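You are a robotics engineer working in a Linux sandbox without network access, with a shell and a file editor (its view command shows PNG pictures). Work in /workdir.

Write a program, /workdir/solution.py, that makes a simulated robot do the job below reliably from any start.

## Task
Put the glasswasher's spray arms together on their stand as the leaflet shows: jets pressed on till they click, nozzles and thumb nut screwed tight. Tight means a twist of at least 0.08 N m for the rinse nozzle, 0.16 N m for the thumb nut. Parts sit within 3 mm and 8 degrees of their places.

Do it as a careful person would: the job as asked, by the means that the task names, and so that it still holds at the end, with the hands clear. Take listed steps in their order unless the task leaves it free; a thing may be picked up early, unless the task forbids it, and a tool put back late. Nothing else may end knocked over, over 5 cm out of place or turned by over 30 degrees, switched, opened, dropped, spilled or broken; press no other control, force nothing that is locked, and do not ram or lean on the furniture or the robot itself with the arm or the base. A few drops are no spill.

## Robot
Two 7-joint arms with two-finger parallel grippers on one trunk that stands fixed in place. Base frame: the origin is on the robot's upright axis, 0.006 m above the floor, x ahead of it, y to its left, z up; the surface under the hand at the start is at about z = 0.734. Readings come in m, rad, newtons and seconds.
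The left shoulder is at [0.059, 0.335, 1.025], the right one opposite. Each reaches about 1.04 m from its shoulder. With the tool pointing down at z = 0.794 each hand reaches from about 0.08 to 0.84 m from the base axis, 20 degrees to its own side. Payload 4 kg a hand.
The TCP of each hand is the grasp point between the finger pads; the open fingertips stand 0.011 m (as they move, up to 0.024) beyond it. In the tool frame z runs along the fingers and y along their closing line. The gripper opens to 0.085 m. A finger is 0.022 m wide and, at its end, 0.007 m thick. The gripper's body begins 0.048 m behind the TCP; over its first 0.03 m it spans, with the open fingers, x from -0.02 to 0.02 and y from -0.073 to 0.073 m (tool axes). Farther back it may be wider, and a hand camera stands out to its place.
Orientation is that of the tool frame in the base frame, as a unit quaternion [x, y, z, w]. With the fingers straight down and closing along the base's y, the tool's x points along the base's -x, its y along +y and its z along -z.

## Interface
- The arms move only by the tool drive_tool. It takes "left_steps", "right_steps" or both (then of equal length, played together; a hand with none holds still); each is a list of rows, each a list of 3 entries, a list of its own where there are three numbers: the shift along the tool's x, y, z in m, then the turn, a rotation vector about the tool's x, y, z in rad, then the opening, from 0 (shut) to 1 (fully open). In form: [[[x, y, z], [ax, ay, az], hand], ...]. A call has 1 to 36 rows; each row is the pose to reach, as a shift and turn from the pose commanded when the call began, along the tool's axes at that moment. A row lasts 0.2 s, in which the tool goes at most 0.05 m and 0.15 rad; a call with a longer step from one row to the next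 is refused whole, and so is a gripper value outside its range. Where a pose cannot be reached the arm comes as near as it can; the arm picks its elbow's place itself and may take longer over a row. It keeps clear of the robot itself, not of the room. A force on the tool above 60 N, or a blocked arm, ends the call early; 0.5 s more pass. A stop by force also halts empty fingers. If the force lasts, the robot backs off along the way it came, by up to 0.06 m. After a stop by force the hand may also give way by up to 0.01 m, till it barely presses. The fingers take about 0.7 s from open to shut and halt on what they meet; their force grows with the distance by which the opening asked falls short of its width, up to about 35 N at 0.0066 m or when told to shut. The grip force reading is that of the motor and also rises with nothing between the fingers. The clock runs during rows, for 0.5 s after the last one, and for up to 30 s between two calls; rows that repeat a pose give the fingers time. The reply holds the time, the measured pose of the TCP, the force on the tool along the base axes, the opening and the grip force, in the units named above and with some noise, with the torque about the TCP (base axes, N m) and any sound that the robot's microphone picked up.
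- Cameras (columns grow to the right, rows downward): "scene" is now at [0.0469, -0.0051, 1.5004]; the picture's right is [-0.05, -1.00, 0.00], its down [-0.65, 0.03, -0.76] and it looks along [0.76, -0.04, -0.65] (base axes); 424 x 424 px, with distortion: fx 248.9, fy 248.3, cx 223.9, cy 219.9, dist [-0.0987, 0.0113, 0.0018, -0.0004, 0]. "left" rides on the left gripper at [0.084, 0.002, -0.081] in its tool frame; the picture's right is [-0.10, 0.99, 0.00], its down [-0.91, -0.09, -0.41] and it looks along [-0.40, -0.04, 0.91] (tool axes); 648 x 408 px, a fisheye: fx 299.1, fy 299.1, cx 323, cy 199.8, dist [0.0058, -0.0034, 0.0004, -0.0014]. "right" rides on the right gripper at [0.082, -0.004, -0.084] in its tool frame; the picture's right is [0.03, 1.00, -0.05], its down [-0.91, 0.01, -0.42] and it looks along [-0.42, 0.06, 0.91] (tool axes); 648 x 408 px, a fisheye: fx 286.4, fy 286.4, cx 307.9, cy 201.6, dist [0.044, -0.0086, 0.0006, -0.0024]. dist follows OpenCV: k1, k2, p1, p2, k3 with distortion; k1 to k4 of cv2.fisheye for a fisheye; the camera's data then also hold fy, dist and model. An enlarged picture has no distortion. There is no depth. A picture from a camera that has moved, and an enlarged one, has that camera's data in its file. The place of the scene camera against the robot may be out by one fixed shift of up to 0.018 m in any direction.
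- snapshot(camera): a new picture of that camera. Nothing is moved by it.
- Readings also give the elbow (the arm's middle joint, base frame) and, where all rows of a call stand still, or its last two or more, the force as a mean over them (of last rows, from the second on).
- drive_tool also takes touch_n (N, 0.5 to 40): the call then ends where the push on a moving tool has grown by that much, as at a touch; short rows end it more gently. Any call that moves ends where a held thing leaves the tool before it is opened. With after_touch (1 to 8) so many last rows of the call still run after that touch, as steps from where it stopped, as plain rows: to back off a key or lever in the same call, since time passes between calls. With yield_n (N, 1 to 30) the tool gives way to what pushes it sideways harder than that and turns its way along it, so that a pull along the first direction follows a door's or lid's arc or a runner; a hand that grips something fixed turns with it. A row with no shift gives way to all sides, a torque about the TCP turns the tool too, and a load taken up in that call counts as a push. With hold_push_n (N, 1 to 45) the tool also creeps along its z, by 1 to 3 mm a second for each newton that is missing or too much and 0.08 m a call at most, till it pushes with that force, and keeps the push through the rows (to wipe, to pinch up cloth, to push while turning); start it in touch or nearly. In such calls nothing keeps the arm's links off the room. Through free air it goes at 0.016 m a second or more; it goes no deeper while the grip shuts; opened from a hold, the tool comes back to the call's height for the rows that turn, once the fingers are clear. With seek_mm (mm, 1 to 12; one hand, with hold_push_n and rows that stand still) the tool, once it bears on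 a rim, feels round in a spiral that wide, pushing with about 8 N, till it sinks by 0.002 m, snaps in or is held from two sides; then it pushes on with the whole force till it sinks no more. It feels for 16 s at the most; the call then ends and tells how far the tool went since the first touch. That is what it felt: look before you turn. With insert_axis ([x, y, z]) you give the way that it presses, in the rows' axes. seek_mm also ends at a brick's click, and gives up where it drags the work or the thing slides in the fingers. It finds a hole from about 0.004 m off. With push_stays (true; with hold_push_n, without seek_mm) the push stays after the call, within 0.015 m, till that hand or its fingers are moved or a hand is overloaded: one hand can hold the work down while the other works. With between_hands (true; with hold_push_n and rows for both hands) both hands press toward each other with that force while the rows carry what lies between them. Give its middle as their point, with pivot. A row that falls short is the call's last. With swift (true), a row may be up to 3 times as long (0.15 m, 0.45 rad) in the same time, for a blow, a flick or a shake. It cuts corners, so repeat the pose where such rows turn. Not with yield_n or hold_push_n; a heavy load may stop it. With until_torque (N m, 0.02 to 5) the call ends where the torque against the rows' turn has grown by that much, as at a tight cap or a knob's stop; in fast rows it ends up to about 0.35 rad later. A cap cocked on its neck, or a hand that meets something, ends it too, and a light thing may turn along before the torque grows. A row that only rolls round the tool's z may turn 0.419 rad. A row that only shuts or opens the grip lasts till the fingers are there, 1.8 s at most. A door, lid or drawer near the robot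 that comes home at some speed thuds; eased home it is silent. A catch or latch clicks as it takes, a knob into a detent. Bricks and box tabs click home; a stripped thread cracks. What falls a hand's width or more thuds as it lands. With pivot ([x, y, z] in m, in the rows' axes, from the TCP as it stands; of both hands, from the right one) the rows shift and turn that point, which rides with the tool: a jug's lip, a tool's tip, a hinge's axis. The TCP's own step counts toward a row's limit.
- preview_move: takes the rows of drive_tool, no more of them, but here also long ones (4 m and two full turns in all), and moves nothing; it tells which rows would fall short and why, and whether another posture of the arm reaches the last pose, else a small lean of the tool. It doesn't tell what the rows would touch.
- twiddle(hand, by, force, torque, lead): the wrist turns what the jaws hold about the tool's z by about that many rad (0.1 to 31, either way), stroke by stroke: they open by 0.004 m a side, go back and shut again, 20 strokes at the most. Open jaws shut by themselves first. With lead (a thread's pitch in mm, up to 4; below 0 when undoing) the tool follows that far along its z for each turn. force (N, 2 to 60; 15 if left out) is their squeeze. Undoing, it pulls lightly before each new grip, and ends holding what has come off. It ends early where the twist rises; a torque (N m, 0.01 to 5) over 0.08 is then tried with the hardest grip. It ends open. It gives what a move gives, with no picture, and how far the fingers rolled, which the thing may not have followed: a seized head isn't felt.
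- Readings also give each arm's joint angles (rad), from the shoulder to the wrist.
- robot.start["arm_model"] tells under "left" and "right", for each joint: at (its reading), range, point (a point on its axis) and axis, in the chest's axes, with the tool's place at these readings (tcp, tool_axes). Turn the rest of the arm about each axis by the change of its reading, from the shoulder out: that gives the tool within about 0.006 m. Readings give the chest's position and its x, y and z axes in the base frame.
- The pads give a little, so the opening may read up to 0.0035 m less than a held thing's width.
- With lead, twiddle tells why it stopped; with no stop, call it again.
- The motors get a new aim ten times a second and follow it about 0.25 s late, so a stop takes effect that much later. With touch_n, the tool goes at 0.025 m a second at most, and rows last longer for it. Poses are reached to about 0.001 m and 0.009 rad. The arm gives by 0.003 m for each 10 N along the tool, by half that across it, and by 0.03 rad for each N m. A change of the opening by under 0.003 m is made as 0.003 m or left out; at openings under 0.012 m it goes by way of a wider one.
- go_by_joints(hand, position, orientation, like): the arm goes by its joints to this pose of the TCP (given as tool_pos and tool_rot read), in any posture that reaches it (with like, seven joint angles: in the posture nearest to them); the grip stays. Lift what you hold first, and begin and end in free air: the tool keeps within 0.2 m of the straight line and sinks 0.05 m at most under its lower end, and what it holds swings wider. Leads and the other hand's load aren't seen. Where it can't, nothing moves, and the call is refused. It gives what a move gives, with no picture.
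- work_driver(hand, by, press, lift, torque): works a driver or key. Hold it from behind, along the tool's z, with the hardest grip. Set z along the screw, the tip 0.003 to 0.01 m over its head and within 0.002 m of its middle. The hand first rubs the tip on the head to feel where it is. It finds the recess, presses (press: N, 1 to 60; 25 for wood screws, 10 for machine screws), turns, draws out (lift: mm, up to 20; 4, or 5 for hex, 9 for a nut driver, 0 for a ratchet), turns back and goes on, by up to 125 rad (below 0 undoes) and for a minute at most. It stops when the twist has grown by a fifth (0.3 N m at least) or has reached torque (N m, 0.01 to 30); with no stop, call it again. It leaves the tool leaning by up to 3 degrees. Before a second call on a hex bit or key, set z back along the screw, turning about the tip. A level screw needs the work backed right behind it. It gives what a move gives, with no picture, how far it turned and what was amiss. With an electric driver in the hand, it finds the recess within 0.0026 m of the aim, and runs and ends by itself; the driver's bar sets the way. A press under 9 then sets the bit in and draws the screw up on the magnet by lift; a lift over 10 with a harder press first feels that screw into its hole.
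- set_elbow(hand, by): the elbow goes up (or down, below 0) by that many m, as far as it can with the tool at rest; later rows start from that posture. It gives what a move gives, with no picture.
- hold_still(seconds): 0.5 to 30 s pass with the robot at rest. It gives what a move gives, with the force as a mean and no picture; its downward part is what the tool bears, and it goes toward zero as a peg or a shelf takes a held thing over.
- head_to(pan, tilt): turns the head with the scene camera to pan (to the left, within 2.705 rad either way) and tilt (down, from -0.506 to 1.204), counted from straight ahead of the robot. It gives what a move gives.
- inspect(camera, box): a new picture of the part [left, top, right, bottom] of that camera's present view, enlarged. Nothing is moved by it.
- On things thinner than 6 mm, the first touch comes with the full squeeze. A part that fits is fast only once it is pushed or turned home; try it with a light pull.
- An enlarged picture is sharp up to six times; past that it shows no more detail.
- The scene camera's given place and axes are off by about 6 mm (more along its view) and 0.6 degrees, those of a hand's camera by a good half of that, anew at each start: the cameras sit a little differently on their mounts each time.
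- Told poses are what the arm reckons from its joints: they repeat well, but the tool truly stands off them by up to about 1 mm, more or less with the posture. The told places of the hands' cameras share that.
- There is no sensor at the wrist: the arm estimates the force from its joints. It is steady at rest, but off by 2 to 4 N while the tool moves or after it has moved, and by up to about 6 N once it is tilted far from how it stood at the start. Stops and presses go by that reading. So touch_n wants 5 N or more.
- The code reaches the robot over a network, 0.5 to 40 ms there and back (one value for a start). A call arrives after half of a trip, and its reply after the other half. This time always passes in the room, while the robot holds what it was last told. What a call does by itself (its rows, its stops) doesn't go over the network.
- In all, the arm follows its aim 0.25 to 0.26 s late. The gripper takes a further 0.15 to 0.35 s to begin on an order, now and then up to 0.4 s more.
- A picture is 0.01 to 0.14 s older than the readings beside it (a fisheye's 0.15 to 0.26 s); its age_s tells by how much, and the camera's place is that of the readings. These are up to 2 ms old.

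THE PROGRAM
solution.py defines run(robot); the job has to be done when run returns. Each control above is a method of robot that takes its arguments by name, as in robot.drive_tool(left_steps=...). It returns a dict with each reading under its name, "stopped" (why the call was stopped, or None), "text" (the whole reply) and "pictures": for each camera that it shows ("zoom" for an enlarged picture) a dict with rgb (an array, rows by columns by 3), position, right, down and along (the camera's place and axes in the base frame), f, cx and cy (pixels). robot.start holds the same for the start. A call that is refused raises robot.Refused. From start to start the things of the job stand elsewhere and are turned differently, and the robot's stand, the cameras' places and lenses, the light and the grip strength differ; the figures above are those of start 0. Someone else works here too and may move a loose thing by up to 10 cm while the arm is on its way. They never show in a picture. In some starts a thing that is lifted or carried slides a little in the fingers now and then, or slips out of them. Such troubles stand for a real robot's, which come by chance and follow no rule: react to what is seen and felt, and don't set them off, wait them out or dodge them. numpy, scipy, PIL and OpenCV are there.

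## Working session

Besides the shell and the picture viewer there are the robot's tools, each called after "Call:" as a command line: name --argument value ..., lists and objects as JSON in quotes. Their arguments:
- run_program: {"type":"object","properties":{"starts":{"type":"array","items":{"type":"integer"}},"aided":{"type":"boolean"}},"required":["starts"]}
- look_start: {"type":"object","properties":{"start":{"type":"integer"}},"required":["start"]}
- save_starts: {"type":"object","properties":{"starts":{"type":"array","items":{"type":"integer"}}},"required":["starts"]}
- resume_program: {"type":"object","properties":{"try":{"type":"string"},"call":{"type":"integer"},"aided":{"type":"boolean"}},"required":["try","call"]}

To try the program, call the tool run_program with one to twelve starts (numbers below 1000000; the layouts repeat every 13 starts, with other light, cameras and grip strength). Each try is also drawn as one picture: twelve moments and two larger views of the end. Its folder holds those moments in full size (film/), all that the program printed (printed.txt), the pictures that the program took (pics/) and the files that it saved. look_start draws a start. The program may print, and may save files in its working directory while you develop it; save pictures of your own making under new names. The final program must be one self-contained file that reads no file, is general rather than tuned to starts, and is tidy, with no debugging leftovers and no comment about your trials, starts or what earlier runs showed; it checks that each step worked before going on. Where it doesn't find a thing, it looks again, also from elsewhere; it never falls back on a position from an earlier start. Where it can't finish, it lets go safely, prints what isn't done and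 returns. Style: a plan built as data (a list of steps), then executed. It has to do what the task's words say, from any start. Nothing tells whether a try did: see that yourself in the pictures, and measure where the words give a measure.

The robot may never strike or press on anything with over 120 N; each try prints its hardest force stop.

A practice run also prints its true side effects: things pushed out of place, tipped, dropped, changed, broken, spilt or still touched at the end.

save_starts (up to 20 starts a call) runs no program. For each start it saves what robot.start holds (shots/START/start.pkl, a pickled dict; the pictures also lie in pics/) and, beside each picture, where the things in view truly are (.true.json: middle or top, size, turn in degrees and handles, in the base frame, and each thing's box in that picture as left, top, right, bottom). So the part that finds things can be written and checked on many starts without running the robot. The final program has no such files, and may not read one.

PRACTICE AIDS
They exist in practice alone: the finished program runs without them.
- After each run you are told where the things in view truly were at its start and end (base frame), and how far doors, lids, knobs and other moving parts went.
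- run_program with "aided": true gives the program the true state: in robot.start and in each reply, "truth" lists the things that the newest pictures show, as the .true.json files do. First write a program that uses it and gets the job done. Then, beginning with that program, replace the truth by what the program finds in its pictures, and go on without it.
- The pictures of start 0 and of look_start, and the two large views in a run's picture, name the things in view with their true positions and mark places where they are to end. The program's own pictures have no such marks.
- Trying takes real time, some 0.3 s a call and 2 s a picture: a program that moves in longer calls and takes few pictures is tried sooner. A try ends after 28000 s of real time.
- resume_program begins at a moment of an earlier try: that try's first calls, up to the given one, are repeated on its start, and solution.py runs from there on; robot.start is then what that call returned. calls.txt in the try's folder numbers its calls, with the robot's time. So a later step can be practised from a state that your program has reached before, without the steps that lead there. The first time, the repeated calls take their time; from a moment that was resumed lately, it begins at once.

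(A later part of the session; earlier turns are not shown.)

Call:
run_program --starts '[64,65,66,67,68,69,70,71,72,73,74,75]' --aided false

```text
start 64: the program ran to its end; ended at 1289 s after 608 calls; force stops 0; side effects: none; picture: runs/053_start64/film.png
truly, at the start (base frame, m): spindle stand middle [0.72, -0.136, 0.804], turned -116.0 degrees; bearing bush middle [0.558, -0.362, 0.747], turned 103.0 degrees; wash arm middle [0.7, 0.218, 0.754], turned -167.0 degrees; spacer sleeve middle [0.757, -0.324, 0.755], turned -144.0 degrees; rinse arm middle [0.624, -0.499, 0.751], turned -3.0 degrees; bearing bush middle [0.713, -0.409, 0.747], turned -29.0 degrees; wash jet middle [0.646, -0.326, 0.749], turned 116.0 degrees; wash jet middle [0.663, 0.111, 0.749], turned 62.0 degrees; wash jet middle [0.628, -0.38, 0.749], turned 15.0 degrees; wash jet middle [0.784, 0.042, 0.749], turned 170.0 degrees; rinse nozzle middle [0.784, 0.143, 0.751], turned -112.0 degrees; rinse nozzle middle [0.693, 0.068, 0.751], turned -49.0 degrees; thumb nut middle [0.545, -0.303, 0.75], turned 155.0 degrees; parts tray middle [0.663, -0.407, 0.743], turned -103.0 degrees; parts tray middle [0.728, 0.136, 0.743], turned -88.0 degrees
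truly, at the end (base frame, m): spindle stand middle [0.72, -0.136, 0.804], turned -116.0 degrees; bearing bush middle [0.72, -0.136, 0.764], turned 150.0 degrees; wash arm middle [0.72, -0.135, 0.785], turned -115.0 degrees; spacer sleeve middle [0.72, -0.136, 0.81], turned -99.0 degrees; rinse arm middle [0.72, -0.136, 0.836], turned -27.0 degrees; bearing bush middle [0.72, -0.136, 0.852], turned -25.0 degrees; wash jet middle [0.747, -0.076, 0.799], turned 149.0 degrees; wash jet middle [0.693, -0.194, 0.799], turned 38.0 degrees; wash jet middle [0.77, -0.026, 0.799], turned 21.0 degrees; wash jet middle [0.67, -0.244, 0.799], turned 160.0 degrees; rinse nozzle middle [0.635, -0.094, 0.85], turned 125.0 degrees; rinse nozzle middle [0.805, -0.179, 0.85], turned 166.0 degrees; thumb nut middle [0.72, -0.136, 0.87], turned 131.0 degrees; parts tray middle [0.663, -0.407, 0.743], turned -103.0 degrees
put on nozzle 2: the nozzle is not where it was seen
The spray arms are assembled.

start 65: the program ran to its end; ended at 1246 s after 580 calls; force stops 0; side effects: none; picture: runs/053_start65/film.png
truly, at the start (base frame, m): spindle stand middle [0.729, -0.067, 0.806], turned -69.0 degrees; bearing bush middle [0.573, -0.329, 0.745], turned -89.0 degrees; wash arm middle [0.743, 0.354, 0.752], turned -10.0 degrees; spacer sleeve middle [0.744, -0.363, 0.754], turned 157.0 degrees; rinse arm middle [0.677, -0.484, 0.749], turned -16.0 degrees; bearing bush middle [0.548, -0.384, 0.745], turned 11.0 degrees; wash jet middle [0.791, 0.259, 0.747], turned 75.0 degrees; wash jet middle [0.689, 0.273, 0.747], turned -137.0 degrees; wash jet middle [0.675, 0.203, 0.747], turned 87.0 degrees; wash jet middle [0.776, 0.178, 0.747], turned 176.0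 degrees; rinse nozzle middle [0.655, -0.345, 0.749], turned 145.0 degrees; rinse nozzle middle [0.632, -0.388, 0.749], turned -6.0 degrees; thumb nut middle [0.718, -0.422, 0.748], turned -159.0 degrees; parts tray middle [0.673, -0.405, 0.741], turned -95.0 degrees
truly, at the end (base frame, m): spindle stand middle [0.729, -0.067, 0.806], turned -69.0 degrees; bearing bush middle [0.729, -0.067, 0.763], turned -22.0 degrees; wash arm middle [0.729, -0.067, 0.785], turned -68.0 degrees; spacer sleeve middle [0.729, -0.067, 0.812], turned -172.0 degrees; rinse arm middle [0.729, -0.067, 0.84], turned 21.0 degrees; bearing bush middle [0.729, -0.067, 0.857], turned 35.0 degrees; wash jet middle [0.681, 0.051, 0.801], turned 5.0 degrees; wash jet middle [0.755, -0.131, 0.801], turned 168.0 degrees; wash jet middle [0.777, -0.185, 0.801], turned 35.0 degrees; wash jet middle [0.703, -0.003, 0.801], turned 136.0 degrees; rinse nozzle middle [0.635, -0.104, 0.854], turned 149.0 degrees; rinse nozzle middle [0.823, -0.031, 0.854], turned 14.0 degrees; thumb nut middle [0.729, -0.067, 0.876], turned 169.0 degrees
The spray arms are assembled.

start 66: the program ran to its end; ended at 1523 s after 808 calls; force stops 1, the hardest at 60 N; side effects: none; picture: runs/053_start66/film.png
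truly, at the start (base frame, m): spindle stand middle [0.724, -0.079, 0.812], turned -85.0 degrees; bearing bush middle [0.556, -0.306, 0.759], turned 52.0 degrees; wash arm middle [0.679, 0.3, 0.765], turned 169.0 degrees; spacer sleeve middle [0.727, -0.329, 0.767], turned -76.0 degrees; rinse arm middle [0.694, -0.472, 0.763], turned -172.0 degrees; bearing bush middle [0.554, -0.382, 0.759], turned -163.0 degrees; wash jet middle [0.763, 0.207, 0.761], turned -121.0 degrees; wash jet middle [0.671, -0.36, 0.761], turned -62.0 degrees; wash jet middle [0.648, 0.17, 0.761], turned 170.0 degrees; wash jet middle [0.758, 0.141, 0.761], turned 121.0 degrees; rinse nozzle middle [0.658, -0.294, 0.762], turned -162.0 degrees; rinse nozzle middle [0.633, 0.232, 0.762], turned -63.0 degrees; thumb nut middle [0.717, -0.388, 0.762], turned -127.0 degrees; parts tray middle [0.694, 0.234, 0.756], turned -94.0 degrees
truly, at the end (base frame, m): spindle stand middle [0.724, -0.079, 0.812], turned -85.0 degrees; bearing bush middle [0.724, -0.079, 0.856], turned 108.0 degrees; wash arm middle [0.724, -0.079, 0.794], turned 93.0 degrees; spacer sleeve middle [0.724, -0.079, 0.817], turned -31.0 degrees; rinse arm middle [0.724, -0.079, 0.841], turned -174.0 degrees; bearing bush middle [0.724, -0.079, 0.775], turned -145.0 degrees; wash jet middle [0.721, -0.019, 0.807], turned -134.0 degrees; wash jet middle [0.73, -0.19, 0.807], turned -44.0 degrees; wash jet middle [0.727, -0.139, 0.807], turned 154.0 degrees; wash jet middle [0.718, 0.031, 0.807], turned 125.0 degrees; rinse nozzle middle [0.636, -0.088, 0.854], turned 9.0 degrees; rinse nozzle middle [0.811, -0.07, 0.854], turned 17.0 degrees; thumb nut middle [0.724, -0.079, 0.873], turned -158.0 degrees
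put on the wash arm: the left arm was stopped: stopped in row 4 (left hand): the force on the tool passed its limit at 60 N (the readings are from after the stop); the commanded pose is now the measured one
The spray arms are assembled.

start 67: the program ran to its end; ended at 1289 s after 623 calls; force stops 0; side effects: none; picture: runs/053_start67/film.png
truly, at the start (base frame, m): spindle stand middle [0.699, -0.029, 0.809], turned -96.0 degrees; bearing bush middle [0.786, -0.261, 0.751], turned 75.0 degrees; wash arm middle [0.677, 0.295, 0.758], turned -180.0 degrees; spacer sleeve middle [0.78, -0.196, 0.759], turned 161.0 degrees; rinse arm middle [0.757, -0.384, 0.755], turned -162.0 degrees; bearing bush middle [0.644, -0.327, 0.751], turned 173.0 degrees; wash jet middle [0.732, 0.211, 0.753], turned -114.0 degrees; wash jet middle [0.664, 0.201, 0.753], turned -167.0 degrees; wash jet middle [0.658, 0.124, 0.753], turned 74.0 degrees; wash jet middle [0.755, 0.113, 0.753], turned -55.0 degrees; rinse nozzle middle [0.693, -0.198, 0.755], turned 6.0 degrees; rinse nozzle middle [0.719, -0.267, 0.755], turned 52.0 degrees; thumb nut middle [0.614, -0.203, 0.754], turned 109.0 degrees; parts tray middle [0.694, 0.22, 0.747], turned -94.0 degrees; parts tray middle [0.753, -0.29, 0.747], turned -79.0 degrees
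truly, at the end (base frame, m): spindle stand middle [0.699, -0.029, 0.809], turned -96.0 degrees; bearing bush middle [0.699, -0.029, 0.858], turned 84.0 degrees; wash arm middle [0.699, -0.029, 0.789], turned 86.0 degrees; spacer sleeve middle [0.699, -0.029, 0.815], turned 178.0 degrees; rinse arm middle [0.699, -0.029, 0.842], turned 175.0 degrees; bearing bush middle [0.699, -0.029, 0.768], turned -141.0 degrees; wash jet middle [0.704, 0.037, 0.804], turned -139.0 degrees; wash jet middle [0.69, -0.152, 0.804], turned 173.0 degrees; wash jet middle [0.694, -0.096, 0.804], turned 8.0 degrees; wash jet middle [0.708, 0.093, 0.804], turned -75.0 degrees; rinse nozzle middle [0.602, -0.021, 0.856], turned -82.0 degrees; rinse nozzle middle [0.796, -0.038, 0.856], turned 56.0 degrees; thumb nut middle [0.699, -0.029, 0.877], turned 96.0 degrees
put on the lower bush: the bush is not where it was seen
The spray arms are assembled.

start 68: the program ran to its end; ended at 1338 s after 641 calls; force stops 0; side effects: none; picture: runs/053_start68/film.png
truly, at the start (base frame, m): spindle stand middle [0.726, -0.132, 0.816], turned -104.0 degrees; bearing bush middle [0.763, -0.37, 0.758], turned -75.0 degrees; wash arm middle [0.699, 0.249, 0.764], turned -158.0 degrees; spacer sleeve middle [0.751, -0.295, 0.766], turned -79.0 degrees; rinse arm middle [0.685, -0.453, 0.762], turned -163.0 degrees; bearing bush middle [0.572, -0.381, 0.758], turned 18.0 degrees; wash jet middle [0.754, 0.162, 0.76], turned -138.0 degrees; wash jet middle [0.641, 0.174, 0.76], turned 94.0 degrees; wash jet middle [0.66, -0.29, 0.76], turned -46.0 degrees; wash jet middle [0.783, 0.104, 0.76], turned -23.0 degrees; rinse nozzle middle [0.683, 0.087, 0.761], turned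 -134.0 degrees; rinse nozzle middle [0.654, -0.38, 0.761], turned 88.0 degrees; thumb nut middle [0.56, -0.328, 0.761], turned 61.0 degrees; parts tray middle [0.687, -0.391, 0.753], turned -88.0 degrees
truly, at the end (base frame, m): spindle stand middle [0.726, -0.132, 0.816], turned -104.0 degrees; bearing bush middle [0.727, -0.132, 0.865], turned -52.0 degrees; wash arm middle [0.726, -0.132, 0.796], turned -105.0 degrees; spacer sleeve middle [0.726, -0.132, 0.822], turned -54.0 degrees; rinse arm middle [0.726, -0.132, 0.849], turned 165.0 degrees; bearing bush middle [0.726, -0.132, 0.775], turned 72.0 degrees; wash jet middle [0.709, -0.196, 0.811], turned -142.0 degrees; wash jet middle [0.743, -0.068, 0.811], turned 82.0 degrees; wash jet middle [0.758, -0.014, 0.811], turned -46.0 degrees; wash jet middle [0.695, -0.25, 0.811], turned -55.0 degrees; rinse nozzle middle [0.632, -0.108, 0.863], turned 24.0 degrees; rinse nozzle middle [0.82, -0.157, 0.863], turned -41.0 degrees; thumb nut middle [0.726, -0.132, 0.884], turned 8.0 degrees
click on jet 3: the jet is not where it was seen
The spray arms are assembled.

start 69: the program ran to its end; ended at 1315 s after 622 calls; force stops 0; side effects: none; picture: runs/053_start69/film.png
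truly, at the start (base frame, m): spindle stand middle [0.687, -0.054, 0.795], turned -105.0 degrees; bearing bush middle [0.606, -0.309, 0.741], turned -108.0 degrees; wash arm middle [0.651, 0.363, 0.747], turned 168.0 degrees; spacer sleeve middle [0.782, -0.233, 0.748], turned -94.0 degrees; rinse arm middle [0.696, -0.418, 0.745], turned -172.0 degrees; bearing bush middle [0.79, -0.322, 0.741], turned 117.0 degrees; wash jet middle [0.729, 0.288, 0.743], turned 176.0 degrees; wash jet middle [0.644, 0.277, 0.743], turned -27.0 degrees; wash jet middle [0.704, -0.23, 0.743], turned 47.0 degrees; wash jet middle [0.651, 0.243, 0.743], turned 158.0 degrees; rinse nozzle middle [0.702, -0.318, 0.744], turned -124.0 degrees; rinse nozzle middle [0.755, 0.237, 0.744], turned -82.0 degrees; thumb nut middle [0.596, -0.231, 0.744], turned -4.0 degrees; parts tray middle [0.672, 0.312, 0.737], turned -81.0 degrees; parts tray middle [0.719, -0.333, 0.737], turned -92.0 degrees
truly, at the end (base frame, m): spindle stand middle [0.687, -0.054, 0.795], turned -105.0 degrees; bearing bush middle [0.687, -0.054, 0.757], turned -94.0 degrees; wash arm middle [0.687, -0.054, 0.776], turned 73.0 degrees; spacer sleeve middle [0.686, -0.054, 0.801], turned -118.0 degrees; rinse arm middle [0.686, -0.054, 0.825], turned 165.0 degrees; bearing bush middle [0.687, -0.053, 0.841], turned 128.0 degrees; wash jet middle [0.705, 0.005, 0.79], turned 130.0 degrees; wash jet middle [0.668, -0.113, 0.79], turned -23.0 degrees; wash jet middle [0.72, 0.055, 0.79], turned 138.0 degrees; wash jet middle [0.653, -0.163, 0.79], turned 127.0 degrees; rinse nozzle middle [0.774, -0.076, 0.838], turned 8.0 degrees; rinse nozzle middle [0.599, -0.031, 0.838], turned -3.0 degrees; thumb nut middle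 [0.687, -0.054, 0.858], turned 152.0 degrees; parts tray middle [0.672, 0.312, 0.737], turned -81.0 degrees
click on jet 1: the jet is not where it was seen
The spray arms are assembled.

start 70: the program ran to its end; ended at 962 s after 548 calls; force stops 0; side effects: none; picture: runs/053_start70/film.png
truly, at the start (base frame, m): spindle stand middle [0.715, 0.01, 0.815], turned -116.0 degrees; bearing bush middle [0.744, -0.304, 0.76], turned -177.0 degrees; wash arm middle [0.693, 0.401, 0.766], turned -179.0 degrees; spacer sleeve middle [0.743, -0.249, 0.768], turned -36.0 degrees; rinse arm middle [0.671, -0.402, 0.764], turned 179.0 degrees; bearing bush middle [0.593, -0.321, 0.76], turned 163.0 degrees; wash jet middle [0.766, 0.305, 0.762], turned -108.0 degrees; wash jet middle [0.668, 0.269, 0.762], turned 126.0 degrees; wash jet middle [0.648, 0.228, 0.762], turned 131.0 degrees; wash jet middle [0.661, -0.328, 0.762], turned 23.0 degrees; rinse nozzle middle [0.681, -0.227, 0.764], turned -7.0 degrees; rinse nozzle middle [0.758, 0.2, 0.764], turned -11.0 degrees; thumb nut middle [0.57, -0.215, 0.763], turned -39.0 degrees; parts tray middle [0.699, 0.314, 0.757], turned -88.0 degrees; parts tray middle [0.692, -0.314, 0.757], turned -92.0 degrees
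truly, at the end (base frame, m): spindle stand middle [0.715, 0.01, 0.815], turned -116.0 degrees; bearing bush middle [0.744, -0.304, 0.76], turned -177.0 degrees; wash arm middle [0.716, 0.01, 0.796], turned -116.0 degrees; spacer sleeve middle [0.715, 0.01, 0.821], turned -18.0 degrees; rinse arm middle [0.716, 0.01, 0.846], turned 154.0 degrees; bearing bush middle [0.716, 0.01, 0.776], turned -147.0 degrees; wash jet middle [0.688, -0.047, 0.81], turned -117.0 degrees; wash jet middle [0.766, 0.115, 0.81], turned 116.0 degrees; wash jet middle [0.665, -0.095, 0.81], turned 166.0 degrees; wash jet middle [0.743, 0.067, 0.81], turned 59.0 degrees; rinse nozzle middle [0.798, -0.032, 0.863], turned -17.0 degrees; rinse nozzle middle [0.633, 0.051, 0.863], turned 48.0 degrees; thumb nut middle [0.57, -0.215, 0.763], turned -39.0 degrees
click on jet 1: the jet is not where it was seen
screw nozzle 1 tight: the rinse arm cannot be made out on the stand
screw nozzle 1 tight: the rinse arm cannot be made out on the stand
screw nozzle 1 tight: the rinse arm cannot be made out on the stand
screw nozzle 1 tight: the rinse arm cannot be made out on the stand
screw nozzle 1 tight: the rinse arm cannot be made out on the stand
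screw nozzle 1 tight: the rinse arm cannot be made out on the stand
screw nozzle 1 tight: the rinse arm cannot be made out on the stand
Not done: screw nozzle 1 tight; screw nozzle 2 tight; put on the upper bush; put on the thumb nut; screw the thumb nut tight; set the arms as the leaflet shows

start 71: the program ran to its end; ended at 1260 s after 605 calls; force stops 0; side effects: none; picture: runs/053_start71/film.png
truly, at the start (base frame, m): spindle stand middle [0.721, -0.096, 0.812], turned -104.0 degrees; bearing bush middle [0.608, -0.265, 0.755], turned 136.0 degrees; wash arm middle [0.745, 0.321, 0.761], turned 177.0 degrees; spacer sleeve middle [0.779, -0.279, 0.763], turned 143.0 degrees; rinse arm middle [0.702, -0.455, 0.759], turned -17.0 degrees; bearing bush middle [0.574, -0.344, 0.755], turned 22.0 degrees; wash jet middle [0.776, 0.183, 0.757], turned 38.0 degrees; wash jet middle [0.68, 0.204, 0.757], turned 150.0 degrees; wash jet middle [0.648, 0.143, 0.757], turned -47.0 degrees; wash jet middle [0.79, 0.132, 0.757], turned -93.0 degrees; rinse nozzle middle [0.652, -0.301, 0.758], turned 34.0 degrees; rinse nozzle middle [0.667, -0.366, 0.758], turned -19.0 degrees; thumb nut middle [0.734, -0.371, 0.758], turned 137.0 degrees; parts tray middle [0.695, -0.382, 0.751], turned -97.0 degrees
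truly, at the end (base frame, m): spindle stand middle [0.721, -0.096, 0.812], turned -104.0 degrees; bearing bush middle [0.722, -0.097, 0.859], turned 79.0 degrees; wash arm middle [0.721, -0.097, 0.792], turned 76.0 degrees; spacer sleeve middle [0.721, -0.097, 0.818], turned 129.0 degrees; rinse arm middle [0.721, -0.097, 0.844], turned -15.0 degrees; bearing bush middle [0.722, -0.097, 0.772], turned 70.0 degrees; wash jet middle [0.736, -0.034, 0.807], turned 8.0 degrees; wash jet middle [0.706, -0.16, 0.807], turned 149.0 degrees; wash jet middle [0.693, -0.213, 0.807], turned -77.0 degrees; wash jet middle [0.749, 0.019, 0.807], turned -75.0 degrees; rinse nozzle middle [0.812, -0.121, 0.857], turned -1.0 degrees; rinse nozzle middle [0.63, -0.072, 0.857], turned -86.0 degrees; thumb nut middle [0.721, -0.096, 0.878], turned 2.0 degrees
The spray arms are assembled.

start 72: the program ran to its end; ended at 1652 s after 789 calls; force stops 0; side effects: none; picture: runs/053_start72/film.png
truly, at the start (base frame, m): spindle stand middle [0.725, -0.052, 0.813], turned -127.0 degrees; bearing bush middle [0.593, -0.318, 0.752], turned 69.0 degrees; wash arm middle [0.654, 0.292, 0.759], turned 14.0 degrees; spacer sleeve middle [0.749, -0.329, 0.761], turned 24.0 degrees; rinse arm middle [0.706, -0.442, 0.756], turned -170.0 degrees; bearing bush middle [0.613, -0.408, 0.752], turned 134.0 degrees; wash jet middle [0.751, 0.182, 0.754], turned -77.0 degrees; wash jet middle [0.637, 0.196, 0.754], turned 175.0 degrees; wash jet middle [0.67, 0.144, 0.754], turned -168.0 degrees; wash jet middle [0.752, 0.136, 0.754], turned 82.0 degrees; rinse nozzle middle [0.657, -0.314, 0.756], turned -36.0 degrees; rinse nozzle middle [0.673, -0.393,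 0.756], turned -6.0 degrees; thumb nut middle [0.755, -0.387, 0.755], turned -107.0 degrees; parts tray middle [0.711, -0.389, 0.748], turned -87.0 degrees; parts tray middle [0.684, 0.206, 0.748], turned -71.0 degrees
truly, at the end (base frame, m): spindle stand middle [0.726, -0.052, 0.813], turned -127.0 degrees; wash arm middle [0.726, -0.052, 0.792], turned 51.0 degrees; spacer sleeve middle [0.726, -0.052, 0.82], turned 64.0 degrees; rinse arm middle [0.726, -0.052, 0.847], turned 142.0 degrees; bearing bush middle [0.726, -0.052, 0.865], turned -171.0 degrees; wash jet middle [0.769, 0.003, 0.808], turned -114.0 degrees; wash jet middle [0.646, -0.152, 0.808], turned -48.0 degrees; wash jet middle [0.806, 0.049, 0.808], turned -160.0 degrees; wash jet middle [0.682, -0.106, 0.808], turned 142.0 degrees; rinse nozzle middle [0.806, -0.115, 0.862], turned -28.0 degrees; rinse nozzle middle [0.646, 0.011, 0.862], turned 61.0 degrees; thumb nut middle [0.726, -0.052, 0.884], turned 52.0 degrees
The spray arms are assembled.

start 73: the program ran to its end; ended at 1222 s after 570 calls; force stops 0; side effects: none; picture: runs/053_start73/film.png
truly, at the start (base frame, m): spindle stand middle [0.632, -0.458, 0.816], turned -121.0 degrees; bearing bush middle [0.326, -0.554, 0.76], turned 180.0 degrees; wash arm middle [0.834, -0.162, 0.766], turned 146.0 degrees; spacer sleeve middle [0.446, -0.627, 0.768], turned 122.0 degrees; rinse arm middle [0.318, -0.724, 0.764], turned 162.0 degrees; bearing bush middle [0.405, -0.698, 0.76], turned 115.0 degrees; wash jet middle [0.805, -0.271, 0.762], turned -43.0 degrees; wash jet middle [0.348, -0.643, 0.762], turned 55.0 degrees; wash jet middle [0.377, -0.572, 0.762], turned -118.0 degrees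; wash jet middle [0.78, -0.297, 0.762], turned -126.0 degrees; rinse nozzle middle [0.68, -0.254, 0.763], turned 3.0 degrees; rinse nozzle middle [0.748, -0.17, 0.763], turned 153.0 degrees; thumb nut middle [0.281, -0.606, 0.763], turned -39.0 degrees; parts tray middle [0.375, -0.667, 0.756], turned -125.0 degrees; glasswasher arm set leaflet middle [0.682, -0.808, 0.882], turned -126.0 degrees
truly, at the end (base frame, m): spindle stand middle [0.632, -0.458, 0.816], turned -121.0 degrees; bearing bush middle [0.632, -0.457, 0.862], turned -148.0 degrees; wash arm middle [0.632, -0.457, 0.797], turned -119.0 degrees; spacer sleeve middle [0.632, -0.458, 0.821], turned 126.0 degrees; rinse arm middle [0.631, -0.458, 0.847], turned 149.0 degrees; bearing bush middle [0.632, -0.458, 0.777], turned 130.0 degrees; wash jet middle [0.575, -0.56, 0.811], turned -103.0 degrees; wash jet middle [0.663, -0.402, 0.811], turned 96.0 degrees; wash jet middle [0.689, -0.355, 0.811], turned -59.0 degrees; wash jet middle [0.601, -0.513, 0.811], turned -139.0 degrees; rinse nozzle middle [0.71, -0.506, 0.86], turned -63.0 degrees; rinse nozzle middle [0.552, -0.41, 0.86], turned 88.0 degrees; thumb nut middle [0.632, -0.458, 0.88], turned -151.0 degrees; parts tray middle [0.375, -0.667, 0.756], turned -125.0 degrees
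click on jet 1: the jet is not where it was seen
The spray arms are assembled.

start 74: the program ran to its end; ended at 1206 s after 578 calls; force stops 0; side effects: none; picture: runs/053_start74/film.png
truly, at the start (base frame, m): spindle stand middle [0.568, -0.441, 0.808], turned -153.0 degrees; bearing bush middle [0.308, -0.529, 0.75], turned -92.0 degrees; wash arm middle [0.836, -0.176, 0.757], turned 126.0 degrees; spacer sleeve middle [0.421, -0.673, 0.758], turned 140.0 degrees; rinse arm middle [0.277, -0.725, 0.754], turned 141.0 degrees; bearing bush middle [0.248, -0.599, 0.75], turned 55.0 degrees; wash jet middle [0.761, -0.234, 0.752], turned -30.0 degrees; wash jet middle [0.713, -0.27, 0.752], turned -96.0 degrees; rinse nozzle middle [0.347, -0.596, 0.754], turned -46.0 degrees; rinse nozzle middle [0.338, -0.653, 0.754], turned 2.0 degrees; thumb nut middle [0.373, -0.692, 0.753], turned 158.0 degrees; glasswasher arm set leaflet middle [0.653, -0.775, 0.872], turned -134.0 degrees; parts tray middle [0.334, -0.679, 0.746], turned -131.0 degrees
truly, at the end (base frame, m): spindle stand middle [0.568, -0.441, 0.808], turned -153.0 degrees; bearing bush middle [0.568, -0.441, 0.856], turned -65.0 degrees; wash arm middle [0.568, -0.441, 0.788], turned -155.0 degrees; spacer sleeve middle [0.568, -0.441, 0.814], turned 139.0 degrees; rinse arm middle [0.568, -0.441, 0.84], turned 115.0 degrees; bearing bush middle [0.568, -0.441, 0.767], turned -115.0 degrees; wash jet middle [0.458, -0.492, 0.803], turned -19.0 degrees; wash jet middle [0.509, -0.469, 0.803], turned -79.0 degrees; wash jet middle [0.678, -0.39, 0.803], turned -73.0 degrees; wash jet middle [0.628, -0.413, 0.803], turned 157.0 degrees; rinse nozzle middle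 [0.528, -0.354, 0.854], turned 33.0 degrees; rinse nozzle middle [0.608, -0.528, 0.854], turned 97.0 degrees; thumb nut middle [0.568, -0.441, 0.875], turned 122.0 degrees; parts tray middle [0.334, -0.679, 0.746], turned -131.0 degrees
put on the rinse arm: the rinse arm is no longer between the fingers
The spray arms are assembled.

start 75: the program ran to its end; ended at 1160 s after 544 calls; force stops 0; side effects: none; picture: runs/053_start75/film.png
truly, at the start (base frame, m): spindle stand middle [0.606, -0.483, 0.811], turned -96.0 degrees; bearing bush middle [0.306, -0.553, 0.755], turned 7.0 degrees; wash arm middle [0.854, -0.155, 0.761], turned 166.0 degrees; spacer sleeve middle [0.48, -0.628, 0.763], turned -60.0 degrees; rinse arm middle [0.327, -0.739, 0.759], turned 153.0 degrees; bearing bush middle [0.445, -0.697, 0.755], turned 103.0 degrees; wash jet middle [0.75, -0.185, 0.757], turned -94.0 degrees; wash jet middle [0.347, -0.657, 0.757], turned 39.0 degrees; wash jet middle [0.385, -0.593, 0.757], turned 41.0 degrees; rinse nozzle middle [0.82, -0.276, 0.758], turned -92.0 degrees; rinse nozzle middle [0.869, -0.226, 0.758], turned 95.0 degrees; thumb nut middle [0.302, -0.613, 0.758], turned -35.0 degrees; parts tray middle [0.381, -0.679, 0.751], turned -122.0 degrees
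truly, at the end (base frame, m): spindle stand middle [0.605, -0.483, 0.811], turned -98.0 degrees; bearing bush middle [0.605, -0.483, 0.857], turned 35.0 degrees; wash arm middle [0.605, -0.483, 0.791], turned 82.0 degrees; spacer sleeve middle [0.605, -0.483, 0.816], turned 27.0 degrees; rinse arm middle [0.605, -0.483, 0.842], turned 173.0 degrees; bearing bush middle [0.605, -0.483, 0.771], turned 124.0 degrees; wash jet middle [0.614, -0.421, 0.806], turned -93.0 degrees; wash jet middle [0.622, -0.368, 0.806], turned -102.0 degrees; wash jet middle [0.595, -0.546, 0.806], turned 107.0 degrees; wash jet middle [0.588, -0.599, 0.806], turned 28.0 degrees; rinse nozzle middle [0.697, -0.495, 0.855], turned -135.0 degrees; rinse nozzle middle [0.513, -0.471, 0.855], turned 57.0 degrees; thumb nut middle [0.605, -0.483, 0.875], turned 9.0 degrees; parts tray middle [0.381, -0.679, 0.751], turned -122.0 degrees
click on jet 2: the jet is not where it was seen
The spray arms are assembled.
```

```bash
cd /workdir && ls runs | tail -20 && ls runs/053_start70 && cat runs/053_start70/printed.txt && ls runs/053_start70/pics | tail -60
```

```text
051_start53
051_start55
051_start57
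051_start58
051_start60
051_start61
051_start62
052_start60
053_start64
053_start65
053_start66
053_start67
053_start68
053_start69
053_start70
053_start71
053_start72
053_start73
053_start74
053_start75
calls.txt
film
film.png
pics
printed.txt
solution.py
click on jet 1: the jet is not where it was seen
screw nozzle 1 tight: the rinse arm cannot be made out on the stand
screw nozzle 1 tight: the rinse arm cannot be made out on the stand
screw nozzle 1 tight: the rinse arm cannot be made out on the stand
screw nozzle 1 tight: the rinse arm cannot be made out on the stand
screw nozzle 1 tight: the rinse arm cannot be made out on the stand
screw nozzle 1 tight: the rinse arm cannot be made out on the stand
screw nozzle 1 tight: the rinse arm cannot be made out on the stand
Not done: screw nozzle 1 tight; screw nozzle 2 tight; put on the upper bush; put on the thumb nut; screw the thumb nut tight; set the arms as the leaflet shows
418_zoom.json
418_zoom.png
420_zoom.json
420_zoom.png
431_zoom.json
431_zoom.png
436_zoom.json
436_zoom.png
442_zoom.json
442_zoom.png
444_zoom.json
444_zoom.png
454_zoom.json
454_zoom.png
459_zoom.json
459_zoom.png
465_zoom.json
465_zoom.png
467_zoom.json
467_zoom.png
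483_zoom.json
483_zoom.png
489_zoom.json
489_zoom.png
495_zoom.json
495_zoom.png
498_zoom.json
498_zoom.png
513_zoom.json
513_zoom.png
515_zoom.json
515_zoom.png
531_zoom.json
531_zoom.png
536_zoom.json
536_zoom.png
542_zoom.json
542_zoom.png
546_zoom.json
546_zoom.png
552_zoom.json
552_zoom.png
557_zoom.json
557_zoom.png
563_zoom.json
563_zoom.png
567_zoom.json
567_zoom.png
573_zoom.json
573_zoom.png
578_zoom.json
578_zoom.png
584_zoom.json
584_zoom.png
588_zoom.json
588_zoom.png
594_zoom.json
594_zoom.png
598_zoom.json
598_zoom.png
```

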